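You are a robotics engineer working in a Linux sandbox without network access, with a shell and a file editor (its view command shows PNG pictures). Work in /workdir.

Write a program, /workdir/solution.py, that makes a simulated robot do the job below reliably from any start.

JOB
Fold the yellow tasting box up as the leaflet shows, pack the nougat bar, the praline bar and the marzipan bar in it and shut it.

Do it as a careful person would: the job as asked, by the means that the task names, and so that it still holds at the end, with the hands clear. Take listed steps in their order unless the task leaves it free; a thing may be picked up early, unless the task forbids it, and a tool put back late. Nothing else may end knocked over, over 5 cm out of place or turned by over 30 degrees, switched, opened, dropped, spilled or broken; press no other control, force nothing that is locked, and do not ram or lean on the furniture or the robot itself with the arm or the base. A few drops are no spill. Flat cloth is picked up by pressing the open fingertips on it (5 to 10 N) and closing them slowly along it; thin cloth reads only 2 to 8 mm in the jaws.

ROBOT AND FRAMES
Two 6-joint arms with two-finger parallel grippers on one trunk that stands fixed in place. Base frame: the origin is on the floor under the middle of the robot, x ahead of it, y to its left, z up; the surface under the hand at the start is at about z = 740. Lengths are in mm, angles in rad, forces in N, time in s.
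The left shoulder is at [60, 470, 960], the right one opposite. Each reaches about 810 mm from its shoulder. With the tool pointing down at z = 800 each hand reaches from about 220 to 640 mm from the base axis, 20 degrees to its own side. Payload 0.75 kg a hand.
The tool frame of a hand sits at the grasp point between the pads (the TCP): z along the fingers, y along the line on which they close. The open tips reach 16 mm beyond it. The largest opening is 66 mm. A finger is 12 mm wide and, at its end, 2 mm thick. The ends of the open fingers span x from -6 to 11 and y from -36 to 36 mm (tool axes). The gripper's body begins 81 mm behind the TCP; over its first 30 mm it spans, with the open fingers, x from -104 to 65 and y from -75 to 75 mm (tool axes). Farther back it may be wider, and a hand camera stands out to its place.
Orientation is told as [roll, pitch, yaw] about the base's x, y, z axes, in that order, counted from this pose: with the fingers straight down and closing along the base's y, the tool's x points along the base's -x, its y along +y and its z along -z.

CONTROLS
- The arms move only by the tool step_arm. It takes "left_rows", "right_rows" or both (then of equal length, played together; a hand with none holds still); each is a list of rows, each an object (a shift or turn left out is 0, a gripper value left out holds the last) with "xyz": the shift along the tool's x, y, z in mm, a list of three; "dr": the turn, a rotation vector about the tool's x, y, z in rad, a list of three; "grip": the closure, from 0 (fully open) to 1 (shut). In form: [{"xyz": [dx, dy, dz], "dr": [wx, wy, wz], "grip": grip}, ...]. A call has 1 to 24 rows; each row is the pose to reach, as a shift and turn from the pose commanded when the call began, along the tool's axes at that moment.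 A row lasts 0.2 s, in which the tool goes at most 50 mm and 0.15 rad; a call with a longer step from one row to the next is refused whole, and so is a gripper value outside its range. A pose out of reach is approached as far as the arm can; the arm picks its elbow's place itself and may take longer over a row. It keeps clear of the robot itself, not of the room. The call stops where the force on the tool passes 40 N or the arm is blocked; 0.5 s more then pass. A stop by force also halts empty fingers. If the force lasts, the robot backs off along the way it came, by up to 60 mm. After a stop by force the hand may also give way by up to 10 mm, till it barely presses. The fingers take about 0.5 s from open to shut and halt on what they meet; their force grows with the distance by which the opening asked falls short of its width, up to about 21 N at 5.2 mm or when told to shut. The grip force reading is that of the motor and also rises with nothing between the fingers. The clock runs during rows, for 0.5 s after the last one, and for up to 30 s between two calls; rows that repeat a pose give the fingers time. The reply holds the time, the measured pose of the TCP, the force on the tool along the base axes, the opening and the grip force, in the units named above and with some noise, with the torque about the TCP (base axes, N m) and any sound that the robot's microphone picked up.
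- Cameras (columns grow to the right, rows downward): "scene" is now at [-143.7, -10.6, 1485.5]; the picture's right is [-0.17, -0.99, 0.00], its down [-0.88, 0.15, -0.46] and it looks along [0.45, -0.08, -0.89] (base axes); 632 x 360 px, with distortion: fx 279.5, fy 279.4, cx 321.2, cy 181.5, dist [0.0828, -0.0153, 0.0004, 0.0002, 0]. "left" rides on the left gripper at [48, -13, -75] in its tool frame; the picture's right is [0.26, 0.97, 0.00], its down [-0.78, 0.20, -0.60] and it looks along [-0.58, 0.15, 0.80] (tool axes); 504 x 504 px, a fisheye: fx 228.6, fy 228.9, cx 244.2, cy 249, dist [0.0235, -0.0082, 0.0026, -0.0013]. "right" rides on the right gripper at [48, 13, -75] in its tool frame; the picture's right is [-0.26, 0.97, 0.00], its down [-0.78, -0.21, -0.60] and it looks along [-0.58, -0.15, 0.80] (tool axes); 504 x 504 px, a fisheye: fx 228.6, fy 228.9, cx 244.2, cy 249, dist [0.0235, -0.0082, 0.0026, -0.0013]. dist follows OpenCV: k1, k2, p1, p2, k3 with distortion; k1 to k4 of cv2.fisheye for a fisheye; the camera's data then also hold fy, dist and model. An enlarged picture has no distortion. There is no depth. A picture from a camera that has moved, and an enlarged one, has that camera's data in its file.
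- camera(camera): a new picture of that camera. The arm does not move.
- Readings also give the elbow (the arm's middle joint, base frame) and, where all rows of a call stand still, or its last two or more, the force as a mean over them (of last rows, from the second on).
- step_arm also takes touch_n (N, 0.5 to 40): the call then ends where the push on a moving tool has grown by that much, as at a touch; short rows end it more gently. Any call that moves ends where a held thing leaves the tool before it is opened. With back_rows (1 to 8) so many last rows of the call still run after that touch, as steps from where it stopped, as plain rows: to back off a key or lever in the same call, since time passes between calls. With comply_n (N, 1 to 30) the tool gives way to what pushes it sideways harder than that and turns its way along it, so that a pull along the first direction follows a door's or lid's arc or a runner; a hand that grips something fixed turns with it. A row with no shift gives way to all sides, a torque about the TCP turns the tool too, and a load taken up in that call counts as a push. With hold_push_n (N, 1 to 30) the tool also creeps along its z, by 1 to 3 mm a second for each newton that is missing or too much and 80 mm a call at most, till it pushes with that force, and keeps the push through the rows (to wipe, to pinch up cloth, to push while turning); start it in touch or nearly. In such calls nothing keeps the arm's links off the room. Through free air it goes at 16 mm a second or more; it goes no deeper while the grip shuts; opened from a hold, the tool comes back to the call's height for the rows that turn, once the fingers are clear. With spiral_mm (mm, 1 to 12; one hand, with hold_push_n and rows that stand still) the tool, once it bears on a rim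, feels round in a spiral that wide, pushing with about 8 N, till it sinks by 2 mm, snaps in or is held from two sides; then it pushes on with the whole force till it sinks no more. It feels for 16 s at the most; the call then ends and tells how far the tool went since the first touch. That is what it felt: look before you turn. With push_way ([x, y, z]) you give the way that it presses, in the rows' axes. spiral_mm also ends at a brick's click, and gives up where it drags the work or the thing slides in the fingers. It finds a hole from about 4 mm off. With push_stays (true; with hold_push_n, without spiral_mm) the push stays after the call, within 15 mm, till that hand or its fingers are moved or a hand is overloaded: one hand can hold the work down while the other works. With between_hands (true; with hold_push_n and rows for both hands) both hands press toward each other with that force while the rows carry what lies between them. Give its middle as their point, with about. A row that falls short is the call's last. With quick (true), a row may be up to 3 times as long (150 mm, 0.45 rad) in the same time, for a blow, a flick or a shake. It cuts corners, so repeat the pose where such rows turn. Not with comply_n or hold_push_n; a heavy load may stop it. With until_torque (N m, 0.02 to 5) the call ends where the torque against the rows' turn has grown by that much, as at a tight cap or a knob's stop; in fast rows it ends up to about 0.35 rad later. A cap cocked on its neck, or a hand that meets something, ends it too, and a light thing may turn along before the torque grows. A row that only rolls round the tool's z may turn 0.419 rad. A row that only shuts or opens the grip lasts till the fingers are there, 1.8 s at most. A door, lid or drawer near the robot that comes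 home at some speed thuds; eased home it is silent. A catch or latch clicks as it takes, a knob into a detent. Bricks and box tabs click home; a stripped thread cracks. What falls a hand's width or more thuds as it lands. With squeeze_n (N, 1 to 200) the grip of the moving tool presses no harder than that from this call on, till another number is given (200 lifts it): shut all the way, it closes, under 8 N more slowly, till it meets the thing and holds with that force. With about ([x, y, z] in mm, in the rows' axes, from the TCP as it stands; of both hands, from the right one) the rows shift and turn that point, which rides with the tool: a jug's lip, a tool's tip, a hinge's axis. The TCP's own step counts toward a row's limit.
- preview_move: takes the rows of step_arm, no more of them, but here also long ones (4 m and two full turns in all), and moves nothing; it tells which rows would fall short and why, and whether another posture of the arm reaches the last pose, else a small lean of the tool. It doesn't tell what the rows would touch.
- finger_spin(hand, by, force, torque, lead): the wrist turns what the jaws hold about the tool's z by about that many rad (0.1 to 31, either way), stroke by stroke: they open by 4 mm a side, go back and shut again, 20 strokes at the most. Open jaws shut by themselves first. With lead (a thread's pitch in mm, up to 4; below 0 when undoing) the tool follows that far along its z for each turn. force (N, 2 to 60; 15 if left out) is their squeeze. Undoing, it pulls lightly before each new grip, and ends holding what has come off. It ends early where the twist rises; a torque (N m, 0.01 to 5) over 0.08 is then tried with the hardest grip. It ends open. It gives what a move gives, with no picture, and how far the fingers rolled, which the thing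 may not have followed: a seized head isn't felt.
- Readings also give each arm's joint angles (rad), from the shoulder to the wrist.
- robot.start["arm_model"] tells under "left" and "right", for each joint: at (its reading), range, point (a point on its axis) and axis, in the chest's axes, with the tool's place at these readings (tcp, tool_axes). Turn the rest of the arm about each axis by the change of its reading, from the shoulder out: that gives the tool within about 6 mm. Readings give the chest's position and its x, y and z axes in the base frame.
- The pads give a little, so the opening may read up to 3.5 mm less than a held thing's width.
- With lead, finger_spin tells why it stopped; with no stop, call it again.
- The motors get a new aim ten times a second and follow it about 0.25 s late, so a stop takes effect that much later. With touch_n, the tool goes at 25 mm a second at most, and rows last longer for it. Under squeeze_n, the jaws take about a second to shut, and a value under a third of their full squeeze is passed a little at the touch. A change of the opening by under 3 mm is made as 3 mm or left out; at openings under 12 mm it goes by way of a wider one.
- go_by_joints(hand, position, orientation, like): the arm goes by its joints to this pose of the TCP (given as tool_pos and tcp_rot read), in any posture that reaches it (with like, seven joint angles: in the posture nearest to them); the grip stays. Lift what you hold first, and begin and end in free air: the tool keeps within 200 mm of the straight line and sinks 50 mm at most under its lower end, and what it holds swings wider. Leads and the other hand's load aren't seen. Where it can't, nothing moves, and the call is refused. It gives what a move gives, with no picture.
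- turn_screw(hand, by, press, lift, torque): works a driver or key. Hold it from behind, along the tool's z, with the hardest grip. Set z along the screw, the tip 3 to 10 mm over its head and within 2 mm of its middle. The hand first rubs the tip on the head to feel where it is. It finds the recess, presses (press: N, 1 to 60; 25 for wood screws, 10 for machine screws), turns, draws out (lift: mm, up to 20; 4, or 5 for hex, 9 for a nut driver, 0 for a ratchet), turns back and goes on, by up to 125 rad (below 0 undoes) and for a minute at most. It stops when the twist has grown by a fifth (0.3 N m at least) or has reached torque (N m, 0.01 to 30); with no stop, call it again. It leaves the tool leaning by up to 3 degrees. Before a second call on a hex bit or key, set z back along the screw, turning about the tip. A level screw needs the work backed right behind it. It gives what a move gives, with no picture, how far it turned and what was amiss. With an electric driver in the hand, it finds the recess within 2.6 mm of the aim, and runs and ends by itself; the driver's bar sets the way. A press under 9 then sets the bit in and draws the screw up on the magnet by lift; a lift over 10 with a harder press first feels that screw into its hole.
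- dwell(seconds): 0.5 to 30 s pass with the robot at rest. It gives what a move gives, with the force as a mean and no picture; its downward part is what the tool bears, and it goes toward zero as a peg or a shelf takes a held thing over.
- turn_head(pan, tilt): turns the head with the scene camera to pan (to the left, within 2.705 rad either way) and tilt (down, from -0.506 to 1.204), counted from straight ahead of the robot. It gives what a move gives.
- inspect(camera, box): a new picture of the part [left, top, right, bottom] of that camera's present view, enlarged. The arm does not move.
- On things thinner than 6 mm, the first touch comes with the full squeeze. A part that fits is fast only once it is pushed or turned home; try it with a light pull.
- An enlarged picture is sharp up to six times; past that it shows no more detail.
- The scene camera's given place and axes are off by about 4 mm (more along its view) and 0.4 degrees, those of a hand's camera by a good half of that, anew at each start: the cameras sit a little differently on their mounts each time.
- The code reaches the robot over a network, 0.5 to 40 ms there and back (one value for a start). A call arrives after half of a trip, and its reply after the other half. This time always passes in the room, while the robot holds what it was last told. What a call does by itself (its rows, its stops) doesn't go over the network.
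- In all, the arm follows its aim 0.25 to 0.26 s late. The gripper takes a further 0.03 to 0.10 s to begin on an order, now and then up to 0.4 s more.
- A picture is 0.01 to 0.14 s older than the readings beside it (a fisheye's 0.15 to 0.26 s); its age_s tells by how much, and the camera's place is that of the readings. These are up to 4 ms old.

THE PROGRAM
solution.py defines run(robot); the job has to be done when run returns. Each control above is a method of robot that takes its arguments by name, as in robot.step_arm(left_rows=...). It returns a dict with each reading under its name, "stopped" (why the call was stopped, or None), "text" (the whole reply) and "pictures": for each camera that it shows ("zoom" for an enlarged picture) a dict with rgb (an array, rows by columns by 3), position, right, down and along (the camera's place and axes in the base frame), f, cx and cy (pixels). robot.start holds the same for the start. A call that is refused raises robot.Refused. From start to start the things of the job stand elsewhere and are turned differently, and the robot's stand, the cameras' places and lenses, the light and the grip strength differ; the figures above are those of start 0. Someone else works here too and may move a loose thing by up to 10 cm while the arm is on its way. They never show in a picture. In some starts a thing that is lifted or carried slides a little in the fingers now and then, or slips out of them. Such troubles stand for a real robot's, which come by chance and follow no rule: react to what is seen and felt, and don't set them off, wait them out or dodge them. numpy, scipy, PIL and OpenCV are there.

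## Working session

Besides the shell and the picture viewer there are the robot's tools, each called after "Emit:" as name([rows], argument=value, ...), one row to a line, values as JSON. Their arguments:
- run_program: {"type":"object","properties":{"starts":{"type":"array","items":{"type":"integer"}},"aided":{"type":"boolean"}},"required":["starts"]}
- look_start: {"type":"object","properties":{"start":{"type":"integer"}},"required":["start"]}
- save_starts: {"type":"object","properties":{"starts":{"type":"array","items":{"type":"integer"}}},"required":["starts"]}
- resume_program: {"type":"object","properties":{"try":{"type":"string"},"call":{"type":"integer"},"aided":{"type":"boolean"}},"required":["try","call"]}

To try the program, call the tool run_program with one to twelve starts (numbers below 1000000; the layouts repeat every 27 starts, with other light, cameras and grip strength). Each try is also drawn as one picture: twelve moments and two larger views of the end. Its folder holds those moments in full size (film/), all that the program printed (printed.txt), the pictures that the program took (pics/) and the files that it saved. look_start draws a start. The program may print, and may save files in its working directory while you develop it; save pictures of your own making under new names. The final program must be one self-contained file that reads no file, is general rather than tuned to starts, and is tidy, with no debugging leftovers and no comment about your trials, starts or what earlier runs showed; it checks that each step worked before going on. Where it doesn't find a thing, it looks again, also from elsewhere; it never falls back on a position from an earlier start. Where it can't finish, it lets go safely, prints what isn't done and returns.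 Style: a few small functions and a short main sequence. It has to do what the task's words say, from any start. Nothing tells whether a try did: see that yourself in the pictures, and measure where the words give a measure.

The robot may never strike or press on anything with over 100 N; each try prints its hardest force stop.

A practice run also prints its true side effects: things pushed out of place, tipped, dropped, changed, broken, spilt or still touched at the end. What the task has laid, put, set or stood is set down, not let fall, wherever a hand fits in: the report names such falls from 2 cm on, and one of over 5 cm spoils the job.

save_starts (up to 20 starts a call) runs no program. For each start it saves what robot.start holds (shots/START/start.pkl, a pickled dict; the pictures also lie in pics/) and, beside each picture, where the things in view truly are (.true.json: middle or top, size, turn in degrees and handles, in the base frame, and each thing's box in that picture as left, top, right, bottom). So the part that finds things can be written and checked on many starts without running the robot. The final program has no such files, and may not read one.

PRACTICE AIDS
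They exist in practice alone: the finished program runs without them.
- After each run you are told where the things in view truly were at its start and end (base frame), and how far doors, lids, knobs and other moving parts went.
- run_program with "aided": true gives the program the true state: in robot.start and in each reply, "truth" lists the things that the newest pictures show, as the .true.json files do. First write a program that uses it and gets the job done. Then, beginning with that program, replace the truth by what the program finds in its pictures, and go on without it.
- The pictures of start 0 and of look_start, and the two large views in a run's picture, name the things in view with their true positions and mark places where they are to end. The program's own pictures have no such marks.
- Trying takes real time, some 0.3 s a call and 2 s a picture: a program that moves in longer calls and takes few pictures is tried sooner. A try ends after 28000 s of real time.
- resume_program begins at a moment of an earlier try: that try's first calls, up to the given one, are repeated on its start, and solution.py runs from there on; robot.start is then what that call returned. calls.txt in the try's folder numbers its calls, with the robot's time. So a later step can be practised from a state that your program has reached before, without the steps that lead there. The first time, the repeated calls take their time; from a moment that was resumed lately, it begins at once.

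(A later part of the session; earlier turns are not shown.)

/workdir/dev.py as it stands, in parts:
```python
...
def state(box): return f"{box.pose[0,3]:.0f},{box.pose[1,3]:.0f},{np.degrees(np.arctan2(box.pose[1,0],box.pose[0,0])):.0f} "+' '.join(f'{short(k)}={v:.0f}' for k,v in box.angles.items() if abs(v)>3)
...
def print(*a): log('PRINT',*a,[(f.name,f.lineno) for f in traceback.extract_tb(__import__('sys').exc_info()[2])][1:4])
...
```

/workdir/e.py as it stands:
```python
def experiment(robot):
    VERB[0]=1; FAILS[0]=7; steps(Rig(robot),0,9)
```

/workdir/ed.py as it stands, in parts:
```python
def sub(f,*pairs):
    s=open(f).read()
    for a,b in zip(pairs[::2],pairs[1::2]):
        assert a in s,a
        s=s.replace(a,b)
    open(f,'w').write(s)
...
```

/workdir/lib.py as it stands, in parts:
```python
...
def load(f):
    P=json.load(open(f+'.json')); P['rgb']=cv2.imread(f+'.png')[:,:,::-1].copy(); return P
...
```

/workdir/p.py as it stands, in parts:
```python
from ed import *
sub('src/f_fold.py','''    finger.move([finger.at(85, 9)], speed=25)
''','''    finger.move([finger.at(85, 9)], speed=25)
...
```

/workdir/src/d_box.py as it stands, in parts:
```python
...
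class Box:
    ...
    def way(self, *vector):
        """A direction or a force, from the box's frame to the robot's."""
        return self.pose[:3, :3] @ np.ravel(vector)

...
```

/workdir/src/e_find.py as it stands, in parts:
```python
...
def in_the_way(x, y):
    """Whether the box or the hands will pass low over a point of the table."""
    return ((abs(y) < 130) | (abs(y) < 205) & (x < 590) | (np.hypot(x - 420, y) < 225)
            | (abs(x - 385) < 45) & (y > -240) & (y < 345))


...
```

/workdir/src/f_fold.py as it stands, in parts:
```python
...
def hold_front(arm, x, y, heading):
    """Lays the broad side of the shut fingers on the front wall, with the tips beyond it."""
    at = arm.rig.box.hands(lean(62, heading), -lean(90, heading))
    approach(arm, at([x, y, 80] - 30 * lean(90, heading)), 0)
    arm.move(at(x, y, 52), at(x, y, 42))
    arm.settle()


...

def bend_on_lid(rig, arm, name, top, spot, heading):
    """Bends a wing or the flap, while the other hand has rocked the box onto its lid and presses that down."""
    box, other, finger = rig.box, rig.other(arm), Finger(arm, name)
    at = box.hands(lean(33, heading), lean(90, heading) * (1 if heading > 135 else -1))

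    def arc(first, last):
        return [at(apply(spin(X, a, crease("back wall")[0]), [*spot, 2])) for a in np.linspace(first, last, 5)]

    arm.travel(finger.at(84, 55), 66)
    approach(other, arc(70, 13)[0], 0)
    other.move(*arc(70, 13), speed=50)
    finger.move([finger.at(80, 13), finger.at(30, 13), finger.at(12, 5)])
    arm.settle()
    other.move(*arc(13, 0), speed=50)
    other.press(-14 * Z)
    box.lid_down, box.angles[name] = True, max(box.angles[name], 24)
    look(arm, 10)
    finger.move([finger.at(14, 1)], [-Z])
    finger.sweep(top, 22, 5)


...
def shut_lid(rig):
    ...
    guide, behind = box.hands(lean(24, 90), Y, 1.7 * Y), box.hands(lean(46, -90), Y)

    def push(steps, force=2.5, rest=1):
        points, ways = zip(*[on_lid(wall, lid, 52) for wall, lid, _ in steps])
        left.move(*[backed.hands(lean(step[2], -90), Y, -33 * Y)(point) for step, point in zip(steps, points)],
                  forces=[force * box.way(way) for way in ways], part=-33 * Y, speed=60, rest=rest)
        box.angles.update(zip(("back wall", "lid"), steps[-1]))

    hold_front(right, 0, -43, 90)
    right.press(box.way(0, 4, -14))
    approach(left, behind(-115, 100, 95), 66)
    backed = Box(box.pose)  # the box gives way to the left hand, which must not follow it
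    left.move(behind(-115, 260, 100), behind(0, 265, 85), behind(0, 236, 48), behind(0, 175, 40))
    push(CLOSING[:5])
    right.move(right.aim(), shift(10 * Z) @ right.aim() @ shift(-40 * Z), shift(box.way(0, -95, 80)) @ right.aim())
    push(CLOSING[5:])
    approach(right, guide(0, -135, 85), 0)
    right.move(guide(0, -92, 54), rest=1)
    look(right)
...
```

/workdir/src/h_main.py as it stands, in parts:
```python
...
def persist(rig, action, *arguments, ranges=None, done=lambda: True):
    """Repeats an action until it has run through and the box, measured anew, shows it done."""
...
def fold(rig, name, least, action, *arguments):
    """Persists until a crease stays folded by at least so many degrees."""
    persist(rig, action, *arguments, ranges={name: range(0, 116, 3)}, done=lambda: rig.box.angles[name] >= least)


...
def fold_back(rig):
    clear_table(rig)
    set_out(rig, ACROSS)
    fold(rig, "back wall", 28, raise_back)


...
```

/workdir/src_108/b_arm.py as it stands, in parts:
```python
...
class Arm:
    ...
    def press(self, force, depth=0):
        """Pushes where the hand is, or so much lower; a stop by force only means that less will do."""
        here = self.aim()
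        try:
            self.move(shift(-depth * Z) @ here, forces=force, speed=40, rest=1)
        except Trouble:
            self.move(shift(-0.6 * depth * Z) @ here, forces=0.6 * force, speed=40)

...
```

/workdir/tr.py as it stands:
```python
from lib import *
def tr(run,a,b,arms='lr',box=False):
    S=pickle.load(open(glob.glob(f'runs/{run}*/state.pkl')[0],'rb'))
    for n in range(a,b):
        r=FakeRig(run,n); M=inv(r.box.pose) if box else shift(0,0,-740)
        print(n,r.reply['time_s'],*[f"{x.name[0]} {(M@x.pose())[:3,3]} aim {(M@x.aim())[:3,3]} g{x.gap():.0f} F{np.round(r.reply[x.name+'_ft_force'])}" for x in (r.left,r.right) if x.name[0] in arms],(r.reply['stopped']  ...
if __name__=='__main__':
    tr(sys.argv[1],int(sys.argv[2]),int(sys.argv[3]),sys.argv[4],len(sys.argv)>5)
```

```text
truly, at the start (base frame, mm): yellow tasting box middle [389.0, -120.0, 741.0], turned -88.0 degrees; nougat bar middle [434.0, -333.0, 750.0], turned 38.0 degrees; yellow tasting box inside top [391.0, -120.0, 743.0], turned -88.0 degrees; praline bar middle [618.0, -309.0, 750.0], turned 114.0 degrees; marzipan bar middle [544.0, 343.0, 750.0], turned -80.0 degrees; yellow tasting box left front ear middle [305.0, -23.0, 741.0], turned to 0.0 degrees (shut 90.0, open 0.0); yellow tasting box left side middle [386.0, -20.0, 741.0], turned to 0.0 degrees (shut 90.0, open 0.0); yellow tasting box left back ear middle [465.0, -17.0, 741.0], turned to 0.0 degrees (shut 90.0, open 0.0); yellow tasting box right front ear middle [312.0, -222.0, 741.0], turned to 0.0 degrees (shut 90.0, open 0.0); yellow tasting box right side middle [393.0, -220.0, 741.0], turned to 0.0 degrees (shut 90.0, open 0.0); yellow tasting box front wall middle [309.0, -123.0, 741.0], turned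 to -0.0 degrees (shut 90.0, open 0.0); yellow tasting box wall top middle [287.0, -123.0, 741.0], turned to -0.0 degrees (shut 90.0, open 0.0); yellow tasting box inner wall middle [266.0, -124.0, 741.0], turned to -0.0 degrees (shut 90.0, open 0.0); yellow tasting box left lid wing middle [544.0, -24.0, 741.0], turned to 0.0 degrees (shut 90.0, open 0.0); yellow tasting box right back ear middle [472.0, -217.0, 741.0], turned to 0.0 degrees (shut 90.0, open 0.0); yellow tasting box back wall middle [470.0, -117.0, 741.0], turned to -0.0 degrees (shut 90.0, open 0.0)
truly, at the end (base frame, mm): yellow tasting box middle [388.0, -58.0, 741.0], turned 0.0 degrees; nougat bar middle [434.0, -57.0, 753.0], turned -177.0 degrees; yellow tasting box inside top [388.0, -56.0, 743.0], turned 0.0 degrees; praline bar middle [394.0, -57.0, 753.0], turned -179.0 degrees; marzipan bar middle [344.0, -54.0, 753.0], turned 0.0 degrees; yellow tasting box wall top middle [389.0, -116.0, 779.0], turned to 85.5 degrees (shut 90.0, open 0.0); yellow tasting box front wall middle [389.0, -119.0, 760.0], turned to 89.2 degrees (shut 90.0, open 0.0); yellow tasting box inner wall middle [389.0, -112.0, 761.0], turned to 93.4 degrees (shut 90.0, open 0.0); yellow tasting box lid flap middle [389.0, -108.0, 758.0], turned to 82.3 degrees (shut 90.0, open 0.0); yellow tasting box left side middle [307.0, -58.0, 760.0], turned to 89.8 degrees (shut 90.0, open 0.0); yellow tasting box left lid wing middle [312.0, -52.0, 762.0], turned to 93.4 degrees (shut 90.0, open 0.0); yellow tasting box lid middle [388.0, -50.0, 775.0], turned to 96.8 degrees (shut 90.0, open 0.0)
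truly, parts that move: yellow tasting box left front ear turns from 90 (shut) to 0 (open) degrees: 0 at the start, -14 to 147.7 on the way, 89.4 at the end; yellow tasting box left side turns from 90 (shut) to 0 (open) degrees: 0 at the start, -0.1 to 140.5 on the way, 89.8 at the end; yellow tasting box left back ear turns from 90 (shut) to 0 (open) degrees: 0 at the start, -14 to 144.2 on the way, 89.8 at the end; yellow tasting box right front ear turns from 90 (shut) to 0 (open) degrees: 0 at the start, -3.4 to 151.3 on the way, 89.5 at the end; yellow tasting box right side turns from 90 (shut) to 0 (open) degrees: 0 at the start, -0.1 to 135.9 on the way, 89.8 at the end; yellow tasting box front wall turns from 90 (shut) to 0 (open) degrees: -0 at the start, -0 to 91.9 on the way, 89.2 at the end; yellow tasting box wall top turns from 90 (shut) to 0 (open) degrees: -0 at the start, -0 to 87.3 on the way, 85.5 at the end; yellow tasting box inner wall turns from 90 (shut) to 0 (open) degrees: -0 at the start, -0 to 124.7 on the way, 93.4 at the end

start 145: the program ran to its end; ended at 957 s after 585 calls; force stops 0; side effects: none; picture: runs/121_start145/film.png
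truly, at the start (base frame, mm): yellow tasting box middle [416.0, -53.0, 741.0], turned -10.0 degrees; nougat bar middle [519.0, -245.0, 750.0], turned 122.0 degrees; yellow tasting box inside top [416.0, -52.0, 743.0], turned -10.0 degrees; praline bar middle [359.0, -250.0, 750.0], turned -62.0 degrees; marzipan bar middle [400.0, 366.0, 750.0], turned -51.0 degrees; yellow tasting box inner wall middle [395.0, -175.0, 741.0], turned to 0.0 degrees (shut 90.0, open 0.0); yellow tasting box wall top middle [399.0, -154.0, 741.0], turned to -0.0 degrees (shut 90.0, open 0.0); yellow tasting box front wall middle [402.0, -132.0, 741.0], turned to -0.0 degrees (shut 90.0, open 0.0); yellow tasting box left lid wing middle [353.0, 117.0, 741.0], turned to 0.0 degrees (shut 90.0, open 0.0); yellow tasting box left back ear middle [331.0, 42.0, 741.0], turned to 0.0 degrees (shut 90.0, open 0.0); yellow tasting box left front ear middle [304.0, -116.0, 741.0], turned to 0.0 degrees (shut 90.0, open 0.0); yellow tasting box lid middle [442.0, 100.0, 741.0], turned to -0.0 degrees (shut 90.0, open 0.0); yellow tasting box right front ear middle [501.0, -150.0, 741.0], turned to 0.0 degrees (shut 90.0, open 0.0); yellow tasting box back wall middle [429.0, 26.0, 741.0], turned to -0.0 degrees (shut 90.0, open 0.0); yellow tasting box lid flap middle [454.0, 169.0, 741.0], turned to 0.0 degrees (shut 90.0, open 0.0); yellow tasting box left side middle [317.0, -37.0, 741.0], turned to 0.0 degrees (shut 90.0, open 0.0)
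truly, at the end (base frame, mm): yellow tasting box middle [376.0, -53.0, 741.0], turned 4.0 degrees; nougat bar middle [378.0, -48.0, 753.0], turned -175.0 degrees; yellow tasting box inside top [376.0, -51.0, 743.0], turned 4.0 degrees; praline bar middle [423.0, -46.0, 753.0], turned 4.0 degrees; marzipan bar middle [332.0, -52.0, 753.0], turned 4.0 degrees; yellow tasting box wall top middle [381.0, -111.0, 779.0], turned to 85.9 degrees (shut 90.0, open 0.0); yellow tasting box front wall middle [381.0, -114.0, 760.0], turned to 89.2 degrees (shut 90.0, open 0.0); yellow tasting box inner wall middle [381.0, -107.0, 761.0], turned to 93.0 degrees (shut 90.0, open 0.0); yellow tasting box lid flap middle [380.0, -103.0, 759.0], turned to 82.9 degrees (shut 90.0, open 0.0); yellow tasting box left side middle [295.0, -59.0, 760.0], turned to 89.6 degrees (shut 90.0, open 0.0); yellow tasting box left lid wing middle [300.0, -53.0, 762.0], turned to 91.0 degrees (shut 90.0, open 0.0); yellow tasting box lid middle [376.0, -45.0, 776.0], turned to 96.2 degrees (shut 90.0, open 0.0)
truly, parts that move: yellow tasting box inner wall turns from 90 (shut) to 0 (open) degrees: 0 at the start, 0 to 128.7 on the way, 93 at the end; yellow tasting box wall top turns from 90 (shut) to 0 (open) degrees: -0 at the start, -0 to 87.6 on the way, 85.9 at the end; yellow tasting box front wall turns from 90 (shut) to 0 (open) degrees: -0 at the start, -0.8 to 92.6 on the way, 89.2 at the end; yellow tasting box left lid wing turns from 90 (shut) to 0 (open) degrees: 0 at the start, 0 to 156.6 on the way, 91 at the end; yellow tasting box left back ear turns from 90 (shut) to 0 (open) degrees: 0 at the start, -6.4 to 150.7 on the way, 89.7 at the end; yellow tasting box left front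 ear turns from 90 (shut) to 0 (open) degrees: 0 at the start, -6.4 to 143.3 on the way, 89.4 at the end; yellow tasting box lid turns from 90 (shut) to 0 (open) degrees: -0 at the start, -0.1 to 96.2 on the way, 96.2 at the end; yellow tasting box right front ear turns from 90 (shut) to 0 (open) degrees: 0 at the start, -11.8 to 148.7 on the way, 89.5 at the end

start 146: the program ran to its end; ended at 1028 s after 638 calls; force stops 0; side effects: none; picture: runs/121_start146/film.png
truly, at the start (base frame, mm): yellow tasting box middle [459.0, 37.0, 741.0], turned 4.0 degrees; nougat bar middle [412.0, -248.0, 750.0], turned 65.0 degrees; yellow tasting box inside top [459.0, 38.0, 743.0], turned 4.0 degrees; praline bar middle [643.0, -95.0, 750.0], turned -19.0 degrees; marzipan bar middle [499.0, 316.0, 750.0], turned -76.0 degrees; yellow tasting box left front ear middle [365.0, -51.0, 741.0], turned to 0.0 degrees (shut 90.0, open 0.0); yellow tasting box inner wall middle [468.0, -87.0, 741.0], turned to 0.0 degrees (shut 90.0, open 0.0); yellow tasting box left back ear middle [353.0, 109.0, 741.0], turned to 0.0 degrees (shut 90.0, open 0.0); yellow tasting box left lid wing middle [357.0, 188.0, 741.0], turned to 0.0 degrees (shut 90.0, open 0.0); yellow tasting box wall top middle [466.0, -65.0, 741.0], turned to -0.0 degrees (shut 90.0, open 0.0); yellow tasting box front wall middle [465.0, -43.0, 741.0], turned to -0.0 degrees (shut 90.0, open 0.0); yellow tasting box left side middle [359.0, 30.0, 741.0], turned to 0.0 degrees (shut 90.0, open 0.0); yellow tasting box back wall middle [453.0, 117.0, 741.0], turned to -0.0 degrees (shut 90.0, open 0.0); yellow tasting box lid middle [448.0, 192.0, 741.0], turned to -0.0 degrees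 (shut 90.0, open 0.0); yellow tasting box lid flap middle [442.0, 262.0, 741.0], turned to 0.0 degrees (shut 90.0, open 0.0); yellow tasting box right front ear middle [564.0, -37.0, 741.0], turned to 0.0 degrees (shut 90.0, open 0.0)
truly, at the end (base frame, mm): yellow tasting box middle [381.0, -63.0, 741.0], turned 3.0 degrees; nougat bar middle [427.0, -59.0, 753.0], turned -177.0 degrees; yellow tasting box inside top [381.0, -61.0, 743.0], turned 3.0 degrees; praline bar middle [384.0, -58.0, 753.0], turned 6.0 degrees; marzipan bar middle [336.0, -63.0, 753.0], turned 2.0 degrees; yellow tasting box wall top middle [384.0, -121.0, 779.0], turned to 84.2 degrees (shut 90.0, open 0.0); yellow tasting box front wall middle [384.0, -125.0, 760.0], turned to 89.2 degrees (shut 90.0, open 0.0); yellow tasting box inner wall middle [384.0, -117.0, 761.0], turned to 94.7 degrees (shut 90.0, open 0.0); yellow tasting box lid flap middle [383.0, -113.0, 758.0], turned to 82.2 degrees (shut 90.0, open 0.0); yellow tasting box left side middle [300.0, -67.0, 760.0], turned to 89.8 degrees (shut 90.0, open 0.0); yellow tasting box left lid wing middle [305.0, -61.0, 762.0], turned to 95.6 degrees (shut 90.0, open 0.0); yellow tasting box lid middle [381.0, -55.0, 775.0], turned to 96.9 degrees (shut 90.0, open 0.0)
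truly, parts that move: yellow tasting box left front ear turns from 90 (shut) to 0 (open) degrees: 0 at the start, -5.1 to 151.2 on the way, 89.5 at the end; yellow tasting box inner wall turns from 90 (shut) to 0 (open) degrees: 0 at the start, 0 to 125.6 on the way, 94.7 at the end; yellow tasting box left back ear turns from 90 (shut) to 0 (open) degrees: 0 at the start, -5.1 to 149.4 on the way, 89.7 at the end; yellow tasting box left lid wing turns from 90 (shut) to 0 (open) degrees: 0 at the start, -0.2 to 165.8 on the way, 95.6 at the end; yellow tasting box wall top turns from 90 (shut) to 0 (open) degrees: -0 at the start, -0 to 86.2 on the way, 84.2 at the end; yellow tasting box front wall turns from 90 (shut) to 0 (open) degrees: -0 at the start, -0 to 90.9 on the way, 89.2 at the end; yellow tasting box left side turns from 90 (shut) to 0 (open) degrees: 0 at the start, -0.1 to 136.7 on the way, 89.8 at the end; yellow tasting box back wall turns from 90 (shut) to 0 (open) degrees: -0 at the start, -0.1 to 90.8 on the way, 86.4 at the end
```

```bash
cd /workdir; cp -r src src_121; grep -E "PRINT|EXC" runs/121_*/log.txt | cut -c10-210; sed -n '/bend_inner_wall/,$p' runs/121_start136/log.txt | grep -vE "^#[0-9]+    f " | cut -c1-170 | head -70
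```

```text
start135/log.txt:#440 PRINT put_in: the bar is not in the hand [('put_in', 1402), ('lift_over', 1378), ('carry', 1320)]
start136/log.txt:#552 EXC [('experiment', 1763), ('steps', 1706), ('shut', 1558), ('set_out', 1461), ('survey', 1686), ('survey', 734)] Trouble('the box is not found')
start143/log.txt:#498 PRINT put_in: the nougat bar has been moved [('put_in', 1400), ('pick', 1350), ('come_over', 1329)]
start146/log.txt:#45 PRINT put_aside: the praline bar has been moved [('put_aside', 1368), ('draw_nearer', 1342), ('come_over', 1329)]
#258 bend_inner_wall
#260  look l [0,1,-2] 97% 434,3,-89 d(-7,2,-0) FW=48
#262   held (-25, 25) [-26,25,4]
#264  look r [0,0,-1] 95% 435,3,-89 d(-8,3,-0)
#272  look r [0,0,1] 95% 437,3,-86 d(-8,2,-1) IW=50/43 FW=42
#274   peek NEAR 12 rail-dummy 266
#275  survey 90% 438,3,-86 d(-5,1,1)
#275 lock_front
#277  look l [1,0,1] 98% 438,3,-86 d(-6,2,1) IW=50/43
#279   held (-25, 25) [-26,26,4]
#281  look r [1,-1,-1] 93% 438,4,-86 d(-6,2,-0)
#297  look l [-3,-1,-4] 94% 437,7,-86 tilt1 d(-6,0,0) RFE=90 IW=121/110 FW=91 WT=59/70 LFE=90 RS=87 LS=87
#303 TXT heard: click, click
#308  survey 93% 436,11,-85 d(-4,2,-0)
#308 MARK after 4 fold_front t 520.1 real 646
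#309  bar nougat [ 355. -291.] nou(358,-293,750,175) pra(573,-294,750,-30) mar(509,375,750,29)
#311 slide
#313  look r [3,1,-2] 94% 436,11,-85 d(-6,1,-1) WT=80/88 IW=99/91
#322  survey 82% 388,-57,1 d(-4,0,0) WT=78/88 IW=101/91
#322 raise_back
#325  look r [-2,0,0] 95% 388,-57,1 d(-4,1,-0) WT=78/88 IW=101/91
#329  look l [1,2,0] 91% 388,-58,1 d(-5,1,0) WT=78/88 IW=103/91
#342  survey 79% 389,-56,1 d(-5,1,-0) WT=75/88 lid=5 IW=104/91
#342 MARK after 5 fold_back t 590.9 real 722
#342 bend_on_lid left lid flap 95 (0, 162) 90
#346  look r [0,0,1] 94% 389,-56,1 d(-6,1,-1) BW=39 WT=75/88 IW=104/91
#353  look l [-1,-1,2] 91% 392,-45,1 tilt38 d(-7,-13,1) flap=29 BW=35 IW=104/91 WT=75/88
#365   peek  392,-45,1 tilt38 d(-7,-13,1) flap=106/31 IW=104/91 WT=75/88
#372  survey -17%! 75% 392,-57,2 d(-5,1,1) flap=61/85 WT=75/88 IW=104/91
#372 slide
#375  look r [0,0,-1] 93% 392,-57,2 d(-6,0,0) WT=75/88 IW=104/91
#383  survey 93% 369,-2,-89 d(-3,2,-0)
#383 bend_on_lid left left lid wing 155 (30, 156) 165
#386  look r [2,0,0] 93% 369,-2,-89 d(-4,2,-0) WT=73/88 IW=105/91
#394  look l [2,3,1] 93% 381,-16,-87 tilt36 d(-17,4,1) LLW=24 lid=2 IW=105/91 WT=73/88
#411   peek  380,-18,-86 tilt36 d(-16,6,-0) LLW=163/26 IW=105/91 WT=73/88
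#417  survey -24%! 93% 371,-20,-85 d(-3,2,-0) LLW=96 WT=73/88 IW=105/91
#417 bend_on_lid right right lid wing 155 (14, 156) 28
#420  look l [-2,-3,1] 88% 371,-20,-85 d(-3,2,-0) flap=61/67 WT=73/88 IW=105/91
#426  look r [2,-2,0] 94% 381,-10,-85 tilt35 d(-14,-1,-1) RLW=17 flap=60/67 IW=105/91 WT=73/88
#443   peek  381,-9,-85 tilt35 d(-14,-2,-1) RLW=158/20 flap=60/67 IW=105/91 WT=73/88
#446   peek NEAR 11 finger-finger 439
#449  survey -33%! 90% 372,-11,-84 d(-4,1,0) RLW=93 WT=73/88
#449 MARK after 6 fold_lid t 763.9 real 928
#450  bar nougat [ 355. -291.] nou(358,-293,750,175) pra(573,-294,750,-30) mar(509,375,750,29)
#452 put_in nougat 45
#464  look r [0,-1,4] 92% 372,-11,-84 d(-4,0,0) WT=73/88 IW=105/91
#473  survey 93% 372,-12,-84 d(-4,2,0) WT=73/88 IW=105/91
#474  bar nougat [380. -52.] nou(379,-54,753,96) pra(573,-294,750,-30) mar(509,375,750,29)
#476 put_in praline 0
#490  look r [1,-1,2] 96% 372,-12,-84 d(-5,0,-0) WT=73/88 IW=105/91
#503  survey 92% 372,-12,-84 d(-4,2,-0) WT=73/88 IW=105/91
#504  bar nougat [380. -58.] nou(378,-60,753,96) pra(375,-11,753,-84) mar(509,375,750,29)
#506 put_in marzipan -45
#520  look l [0,1,5] 89% 372,-12,-84 d(-5,2,0) WT=73/88 IW=105/91
#533  survey 82% 370,-10,-83 d(-3,2,-0) WT=73/88 IW=105/91
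#534  bar nougat [378. -55.] nou(378,-58,753,97) pra(375,-13,753,-83) mar(372,34,753,97)
#536 MARK after 7 fill t 871.5 real 1030
#536 slide
#538  look r [-1,1,-4] 92% 370,-10,-83 d(-4,1,-0) WT=73/88 IW=105/91
#552  survey 17%! 14%! 0%! 390,-56,0 d(-2,2,-1) WT=45/88 IW=72/91 LFE=84 FW=53/89 RFE=83 RS=82/89
#552 EXC [('experiment', 1763), ('steps', 1706), ('shut', 1558), ('set_out', 1461), ('survey', 1686), ('survey', 734)] Trouble('the box is not found')
```

```bash
cd /workdir && python3 tr.py 121_start136 537 549 r b; grep -c . /dev/null; for d in runs/121_* ; do echo -n "${d: -3}: "; python3 - $d <<'E'
import sys,pickle
S=pickle.load(open(sys.argv[1]+'/state.pkl','rb')); o=[]; last=None
for n in sorted(k for k in S if k>=0):
    st=S[n][0]; T=st.get('truth')
    if T is None or not st['box'] or not st['box']['locked']: continue
    T=T['things'] if isinstance(T,dict) else T
    for t in T:
        if t['name'].endswith('wall top') and (last is None or abs(t['now']-last)>.7): last=t['now']; o.append(f'{n}:{last:.0f}')
print(*o)
E
done; ls runs/121_start136/film
```

```text
537 876.4 r [  0.4 -57.5  86.1] aim [ -0. -58.  87.] g36 F[ -5. -10.   2.] 
538 876.4 r [ -2.6 -56.6  81.8] aim [ -2.9 -57.1  82.7] g36 F[ -5. -10.   2.] 
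539 878.0 r [ -0.6 -57.8  17.1] aim [  0. -58.  17.] g36 F[1. 2. 4.] 
540 881.8 r [ -0.2 -59.5  14.6] aim [  0. -58.  17.] g9 F[-1. -3.  8.] 
541 885.6 r [106.2   7.6  16.8] aim [105.2   6.8  17. ] g9 F[-5. -4.  2.] 
542 887.0 r [  1.8 -58.6  16.9] aim [ -0. -58.  17.] g30 F[-9. -8.  3.] 
543 888.4 r [  1.4 -59.3  77.8] aim [ -0. -58.  80.] g30 F[ 1.  1. -6.] 
544 889.3 r [  0.5 -59.8  87.2] aim [ -0. -58.  90.] g30 F[ 1.  1. -6.] 
545 894.7 r [ -65.3 -283.9  212. ] aim [ -85. -345.  240.] g30 F[ 8.  4. -0.] 
546 897.0 r [ -85.  -345.2  244.9] aim [ -85. -345.  240.] g30 F[9. 3. 2.] 
547 897.0 r [ -85.  -345.2  244.9] aim [ -85. -345.  240.] g30 F[9. 3. 2.] 
548 897.0 r [ -85.  -345.2  244.9] aim [ -85. -345.  240.] g30 F[9. 3. 2.] 
0
135: 262:59 271:80 282:78 302:76 351:74 552:73 560:82
136: 304:59 313:80 322:78 342:75 386:73 547:45
137: 280:59 289:84 301:81 321:79 368:77 532:75 539:85 547:86
138: 279:59 288:87 299:85 319:82 364:80 520:79 527:89 535:88
139: 261:59 265:82 282:80 302:78 345:76 511:74 518:82
140: 287:59 291:83 308:80 328:77 373:75 537:74 544:86 552:88
141: 281:59 290:85 300:83 320:80 364:78 529:77 537:88
142: 287:59 291:81 306:79 326:76 373:75 543:73 551:82
143: 331:58 335:88 351:86 371:82 418:80 599:78 606:89 614:88
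144: 258:59 262:86 276:83 296:80 346:78 503:77 510:85
145: 297:59 300:82 316:80 336:78 382:76 555:75 562:84 570:86
146: 361:58 369:85 378:82 398:79 441:78 608:76 615:84
00_0s.png
01_34s.png
02_80s.png
03_117s.png
04_162s.png
05_238s.png
06_342s.png
07_519s.png
08_609s.png
09_699s.png
10_798s.png
11_902s.png
```

```bash
cd /workdir && python3 - <<'E'
from ed import *
sub('src/f_fold.py','''def bend_on_lid(rig''','''def press_front(rig):
    """Presses on the locked front wall. That holds the box and seats the tabs, which ride up a little at each pinch."""
    hold_front(rig.right, 0, -43, 90)
    rig.right.press(rig.box.way(0, 4, -14))


def bend_on_lid(rig''','''    hold_front(right, 0, -43, 90)
    right.press(box.way(0, 4, -14))
''','''    press_front(rig)
''')
sub('src/h_main.py','''    fold(rig, "back wall", 28, raise_back)
''','''    persist(rig, press_front)
    fold(rig, "back wall", 28, raise_back)
    persist(rig, press_front)
''')
sub('src/e_find.py','(y > -240) & (y < 345)','(y > -265) & (y < 345)')
E
cp e_full.py e.py; ./mk.sh; python3 mock.py; python3 t46.py; for d in runs/121_*; do sed -n '/shut_lid/,$p' $d/log.txt | grep -E "survey|shut_lid" | cut -c1-150; done; python3 t39.py 32 121 | tail -20
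```

```text
#547 MARK after 8 shut t 811.5000000000014 real 32
('left', 'slide') [430.  223.5 -14.7] [454.7 271.7  38. ]
('left', 'bend_on_lid') [493.7 205.2  31.2] [545.8 213.7  37.9]
('right', 'bend_on_lid') [ 508.7 -209.1   33.7] [ 554.2 -205.    37.9]
#552 shut_lid
#585  survey 70% 386,-56,4 d(-3,5,-1) flap=83/47 lid=96
#532 shut_lid
#561  survey 86% 384,-57,1 d(-6,-6,-0) flap=83/50 LLW=92/99 lid=96
#520 shut_lid
#552  survey 88% 391,-49,2 d(-9,-0,1) flap=83/56 lid=96
#511 shut_lid
#541  survey 84% 380,-52,2 d(3,-7,-0) WT=82/88 flap=83/56 LLW=92/113 lid=96
#537 shut_lid
#570  survey 66% 381,-60,5 d(1,7,-0) flap=82/48 LS=90 lid=97/90
#529 shut_lid
#560  survey 69% 381,-58,2 d(2,3,0) flap=82/47 lid=97
#543 shut_lid
#573  survey 89% 382,-60,0 d(-1,-2,1) WT=82/88 IW=97/91 flap=83/55 lid=96
#599 shut_lid
#630  survey 69% 374,-55,5 d(4,1,0) flap=82/47 lid=97
#503 shut_lid
#532  survey 83% 388,-58,0 d(1,-6,0) flap=82/56 LS=90 lid=97
#555 shut_lid
#585  survey 85% 376,-53,4 d(8,2,0) flap=83/55 LLW=91/98 lid=96
#608 shut_lid
#638  survey 72% 381,-63,3 d(-0,12,-0) flap=82/50 LS=90 lid=97/89
121_start135 30 slide +7 r [-19.  -8.  26.] [ 440. -112.  754.]
121_start137 57 slide +7 l [-20.  10.  25.] [463. 121. 757.]
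121_start139 30 slide +7 l [-19.  12.  25.] [489. 155. 754.]
121_start140 58 slide +7 l [-22.  11.  28.] [480. 152. 757.]
121_start140 68 slide +7 l [-21.  10.  24.] [459. 104. 757.]
121_start140 560 shut_lid +23 l [-10.  22.  22.] [381. -17. 798.]
121_start141 47 slide +7 l [-22.  12.  27.] [482. 153. 762.]
121_start142 57 slide +6 r [-19.  -7.  25.] [ 476. -130.  757.]
121_start142 58 slide +7 l [-19.   8.  26.] [464. 160. 756.]
121_start146 102 slide +7 l [-21.  10.  27.] [476. 134. 760.]
```

Emit:
run_program(starts=[147,148,162,163,164,165,166,167,168,169,170,171], aided=true)

```text
start 147: the program ran to its end; ended at 948 s after 576 calls; force stops 0; side effects: none; picture: runs/122_start147/film.png
truly, at the start (base frame, mm): yellow tasting box middle [445.0, 135.0, 741.0], turned 147.0 degrees; nougat bar middle [436.0, -317.0, 750.0], turned -154.0 degrees; yellow tasting box inside top [444.0, 134.0, 743.0], turned 147.0 degrees; praline bar middle [574.0, -256.0, 750.0], turned 165.0 degrees; marzipan bar middle [468.0, 396.0, 750.0], turned 25.0 degrees; yellow tasting box right back ear middle [318.0, 123.0, 741.0], turned to 0.0 degrees (shut 90.0, open 0.0); yellow tasting box right side middle [361.0, 190.0, 741.0], turned to 0.0 degrees (shut 90.0, open 0.0); yellow tasting box lid flap middle [321.0, -54.0, 741.0], turned to 0.0 degrees (shut 90.0, open 0.0); yellow tasting box left lid wing middle [434.0, -46.0, 741.0], turned to 0.0 degrees (shut 90.0, open 0.0); yellow tasting box right lid wing middle [283.0, 53.0, 741.0], turned to 0.0 degrees (shut 90.0, open 0.0); yellow tasting box back wall middle [401.0, 68.0, 741.0], turned to -0.0 degrees (shut 90.0, open 0.0); yellow tasting box lid middle [360.0, 5.0, 741.0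], turned to -0.0 degrees (shut 90.0, open 0.0); yellow tasting box right front ear middle [405.0, 258.0, 741.0], turned to 0.0 degrees (shut 90.0, open 0.0); yellow tasting box front wall middle [489.0, 203.0, 741.0], turned to -0.0 degrees (shut 90.0, open 0.0); yellow tasting box left back ear middle [485.0, 14.0, 741.0], turned to 0.0 degrees (shut 90.0, open 0.0); yellow tasting box wall top middle [500.0, 221.0, 741.0], turned to -0.0 degrees (shut 90.0, open 0.0)
truly, at the end (base frame, mm): yellow tasting box middle [380.0, -59.0, 741.0], turned 1.0 degrees; nougat bar middle [428.0, -56.0, 753.0], turned 1.0 degrees; yellow tasting box inside top [380.0, -57.0, 743.0], turned 1.0 degrees; praline bar middle [381.0, -57.0, 753.0], turned -179.0 degrees; marzipan bar middle [335.0, -59.0, 753.0], turned -179.0 degrees; yellow tasting box wall top middle [381.0, -118.0, 779.0], turned to 83.8 degrees (shut 90.0, open 0.0); yellow tasting box front wall middle [381.0, -121.0, 760.0], turned to 89.2 degrees (shut 90.0, open 0.0); yellow tasting box inner wall middle [381.0, -114.0, 761.0], turned to 95.0 degrees (shut 90.0, open 0.0); yellow tasting box lid flap middle [381.0, -109.0, 758.0], turned to 82.2 degrees (shut 90.0, open 0.0); yellow tasting box left side middle [299.0, -60.0, 760.0], turned to 89.9 degrees (shut 90.0, open 0.0); yellow tasting box left lid wing middle [304.0, -54.0, 762.0], turned to 94.1 degrees (shut 90.0, open 0.0); yellow tasting box lid middle [380.0, -52.0, 775.0], turned to 96.9 degrees (shut 90.0, open 0.0); yellow tasting box right side middle [462.0, -58.0, 760.0], turned to 89.9 degrees (shut 90.0, open 0.0)
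truly, parts that move: yellow tasting box right back ear turns from 90 (shut) to 0 (open) degrees: 0 at the start, -7.6 to 150 on the way, 89.8 at the end; yellow tasting box right side turns from 90 (shut) to 0 (open) degrees: 0 at the start, -0.1 to 137.8 on the way, 89.9 at the end; yellow tasting box lid flap turns from 90 (shut) to 0 (open) degrees: 0 at the start, 0 to 105.2 on the way, 82.2 at the end; yellow tasting box left lid wing turns from 90 (shut) to 0 (open) degrees: 0 at the start, 0 to 162.4 on the way, 94.1 at the end; yellow tasting box right lid wing turns from 90 (shut) to 0 (open) degrees: 0 at the start, 0 to 158.2 on the way, 92.5 at the end; yellow tasting box back wall turns from 90 (shut) to 0 (open) degrees: -0 at the start, -0.3 to 90.7 on the way, 86.4 at the end; yellow tasting box lid turns from 90 (shut) to 0 (open) degrees: -0 at the start, -0.1 to 96.9 on the way, 96.9 at the end; yellow tasting box right front ear turns from 90 (shut) to 0 (open) degrees: 0 at the start, -7.6 to 148.3 on the way, 89.4 at the end

start 148: the program ran to its end; ended at 1003 s after 607 calls; force stops 0; side effects: none; picture: runs/122_start148/film.png
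truly, at the start (base frame, mm): yellow tasting box middle [424.0, -48.0, 741.0], turned 165.0 degrees; nougat bar middle [388.0, -400.0, 750.0], turned -141.0 degrees; yellow tasting box inside top [423.0, -50.0, 743.0], turned 165.0 degrees; praline bar middle [542.0, -318.0, 750.0], turned -65.0 degrees; marzipan bar middle [591.0, 279.0, 750.0], turned -104.0 degrees; yellow tasting box lid flap middle [366.0, -267.0, 741.0], turned to 0.0 degrees (shut 90.0, open 0.0); yellow tasting box lid middle [384.0, -199.0, 741.0], turned to -0.0 degrees (shut 90.0, open 0.0); yellow tasting box left lid wing middle [471.0, -224.0, 741.0], turned to 0.0 degrees (shut 90.0, open 0.0); yellow tasting box right lid wing middle [296.0, -178.0, 741.0], turned to 0.0 degrees (shut 90.0, open 0.0); yellow tasting box right front ear middle [348.0, 55.0, 741.0], turned to -0.0 degrees (shut 90.0, open 0.0); yellow tasting box inner wall middle [455.0, 71.0, 741.0], turned to 0.0 degrees (shut 90.0, open 0.0); yellow tasting box back wall middle [403.0, -126.0, 741.0], turned to -0.0 degrees (shut 90.0, open 0.0); yellow tasting box wall top middle [450.0, 50.0, 741.0], turned to -0.0 degrees (shut 90.0, open 0.0); yellow tasting box front wall middle [444.0, 29.0, 741.0], turned to -0.0 degrees (shut 90.0, open 0.0); yellow tasting box right side middle [327.0, -23.0, 741.0], turned to 0.0 degrees (shut 90.0, open 0.0); yellow tasting box left back ear middle [500.0, -151.0, 741.0], turned to 0.0 degrees (shut 90.0, open 0.0)
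truly, at the end (base frame, mm): yellow tasting box middle [377.0, -57.0, 741.0], turned 4.0 degrees; nougat bar middle [422.0, -53.0, 753.0], turned 5.0 degrees; yellow tasting box inside top [377.0, -56.0, 743.0], turned 4.0 degrees; praline bar middle [383.0, -52.0, 753.0], turned 3.0 degrees; marzipan bar middle [333.0, -56.0, 753.0], turned 4.0 degrees; yellow tasting box wall top middle [381.0, -116.0, 779.0], turned to 83.9 degrees (shut 90.0, open 0.0); yellow tasting box front wall middle [381.0, -119.0, 760.0], turned to 89.2 degrees (shut 90.0, open 0.0); yellow tasting box inner wall middle [380.0, -112.0, 761.0], turned to 95.0 degrees (shut 90.0, open 0.0); yellow tasting box lid flap middle [380.0, -107.0, 760.0], turned to 83.0 degrees (shut 90.0, open 0.0); yellow tasting box left side middle [295.0, -63.0, 760.0], turned to 89.6 degrees (shut 90.0, open 0.0); yellow tasting box left lid wing middle [301.0, -57.0, 763.0], turned to 94.9 degrees (shut 90.0, open 0.0); yellow tasting box lid middle [376.0, -50.0, 776.0], turned to 96.1 degrees (shut 90.0, open 0.0); yellow tasting box right side middle [458.0, -52.0, 760.0], turned to 89.6 degrees (shut 90.0, open 0.0); yellow tasting box right lid wing middle [453.0, -47.0, 763.0], turned to 91.6 degrees (shut 90.0, open 0.0)
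truly, parts that move: yellow tasting box lid flap turns from 90 (shut) to 0 (open) degrees: 0 at the start, 0 to 110.6 on the way, 83 at the end; yellow tasting box lid turns from 90 (shut) to 0 (open) degrees: -0 at the start, -0.2 to 96.1 on the way, 96.1 at the end; yellow tasting box left lid wing turns from 90 (shut) to 0 (open) degrees: 0 at the start, 0 to 164.2 on the way, 94.9 at the end; yellow tasting box right lid wing turns from 90 (shut) to 0 (open) degrees: 0 at the start, 0 to 156.7 on the way, 91.6 at the end; yellow tasting box right front ear turns from 90 (shut) to 0 (open) degrees: -0 at the start, -3.5 to 152.4 on the way, 89.4 at the end; yellow tasting box inner wall turns from 90 (shut) to 0 (open) degrees: 0 at the start, 0 to 125.7 on the way, 95 at the end; yellow tasting box back wall turns from 90 (shut) to 0 (open) degrees: -0 at the start, -0.3 to 90.7 on the way, 86.3 at the end; yellow tasting box wall top turns from 90 (shut) to 0 (open) degrees: -0 at the start, -0 to 89.3 on the way, 83.9 at the end

start 162: the program ran to its end; ended at 862 s after 567 calls; force stops 0; side effects: none; picture: runs/122_start162/film.png
truly, at the start (base frame, mm): yellow tasting box middle [451.0, 51.0, 741.0], turned -165.0 degrees; nougat bar middle [348.0, -268.0, 750.0], turned -109.0 degrees; yellow tasting box inside top [451.0, 49.0, 743.0], turned -165.0 degrees; praline bar middle [462.0, -299.0, 750.0], turned -160.0 degrees; marzipan bar middle [493.0, 418.0, 750.0], turned -143.0 degrees; yellow tasting box right back ear middle [375.0, -52.0, 741.0], turned to 0.0 degrees (shut 90.0, open 0.0); yellow tasting box right front ear middle [333.0, 102.0, 741.0], turned to -0.0 degrees (shut 90.0, open 0.0); yellow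 tasting box right lid wing middle [405.0, -125.0, 741.0], turned to 0.0 degrees (shut 90.0, open 0.0); yellow tasting box inner wall middle [418.0, 170.0, 741.0], turned to 0.0 degrees (shut 90.0, open 0.0); yellow tasting box right side middle [354.0, 24.0, 741.0], turned to 0.0 degrees (shut 90.0, open 0.0); yellow tasting box wall top middle [424.0, 149.0, 741.0], turned to -0.0 degrees (shut 90.0, open 0.0); yellow tasting box front wall middle [429.0, 128.0, 741.0], turned to -0.0 degrees (shut 90.0, open 0.0); yellow tasting box back wall middle [472.0, -27.0, 741.0], turned to -0.0 degrees (shut 90.0, open 0.0); yellow tasting box lid middle [492.0, -99.0, 741.0], turned to -0.0 degrees (shut 90.0, open 0.0); yellow tasting box left front ear middle [526.0, 155.0, 741.0], turned to 0.0 degrees (shut 90.0, open 0.0); yellow tasting box lid flap middle [510.0, -167.0, 741.0], turned to 0.0 degrees (shut 90.0, open 0.0)
truly, at the end (base frame, mm): yellow tasting box middle [425.0, 16.0, 742.0], turned -88.0 degrees; nougat bar middle [376.0, -389.0, 750.0], turned -125.0 degrees; yellow tasting box inside top [427.0, 16.0, 743.0], turned -88.0 degrees; praline bar middle [462.0, -299.0, 750.0], turned -160.0 degrees; marzipan bar middle [493.0, 418.0, 750.0], turned -143.0 degrees; yellow tasting box left side middle [423.0, 97.0, 760.0], turned to 89.7 degrees (shut 90.0, open 0.0); yellow tasting box right side middle [427.0, -66.0, 760.0], turned to 89.7 degrees (shut 90.0, open 0.0); yellow tasting box left back ear middle [484.0, 78.0, 760.0], turned to 82.6 degrees (shut 90.0, open 0.0)
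truly, parts that move: yellow tasting box right back ear turns from 90 (shut) to 0 (open) degrees: 0 at the start, -1.3 to 148.5 on the way, 83.5 at the end; yellow tasting box right front ear turns from 90 (shut) to 0 (open) degrees: -0 at the start, -1.4 to 149.5 on the way, 89.4 at the end; yellow tasting box right lid wing turns from 90 (shut) to 0 (open) degrees: 0 at the start, 0 to 0 on the way, 0 at the end; yellow tasting box inner wall turns from 90 (shut) to 0 (open) degrees: 0 at the start, 0 to 124.8 on the way, 85.7 at the end; yellow tasting box right side turns from 90 (shut) to 0 (open) degrees: 0 at the start, 0 to 134.6 on the way, 89.7 at the end; yellow tasting box wall top turns from 90 (shut) to 0 (open) degrees: -0 at the start, -0 to 95.3 on the way, 93.2 at the end; yellow tasting box front wall turns from 90 (shut) to 0 (open) degrees: -0 at the start, -0.1 to 91.1 on the way, 89.2 at the end; yellow tasting box back wall turns from 90 (shut) to 0 (open) degrees: -0 at the start, -0.2 to 7 on the way, -0 at the end

start 163: the program ran to its end; ended at 906 s after 592 calls; force stops 0; side effects: none; picture: runs/122_start163/film.png
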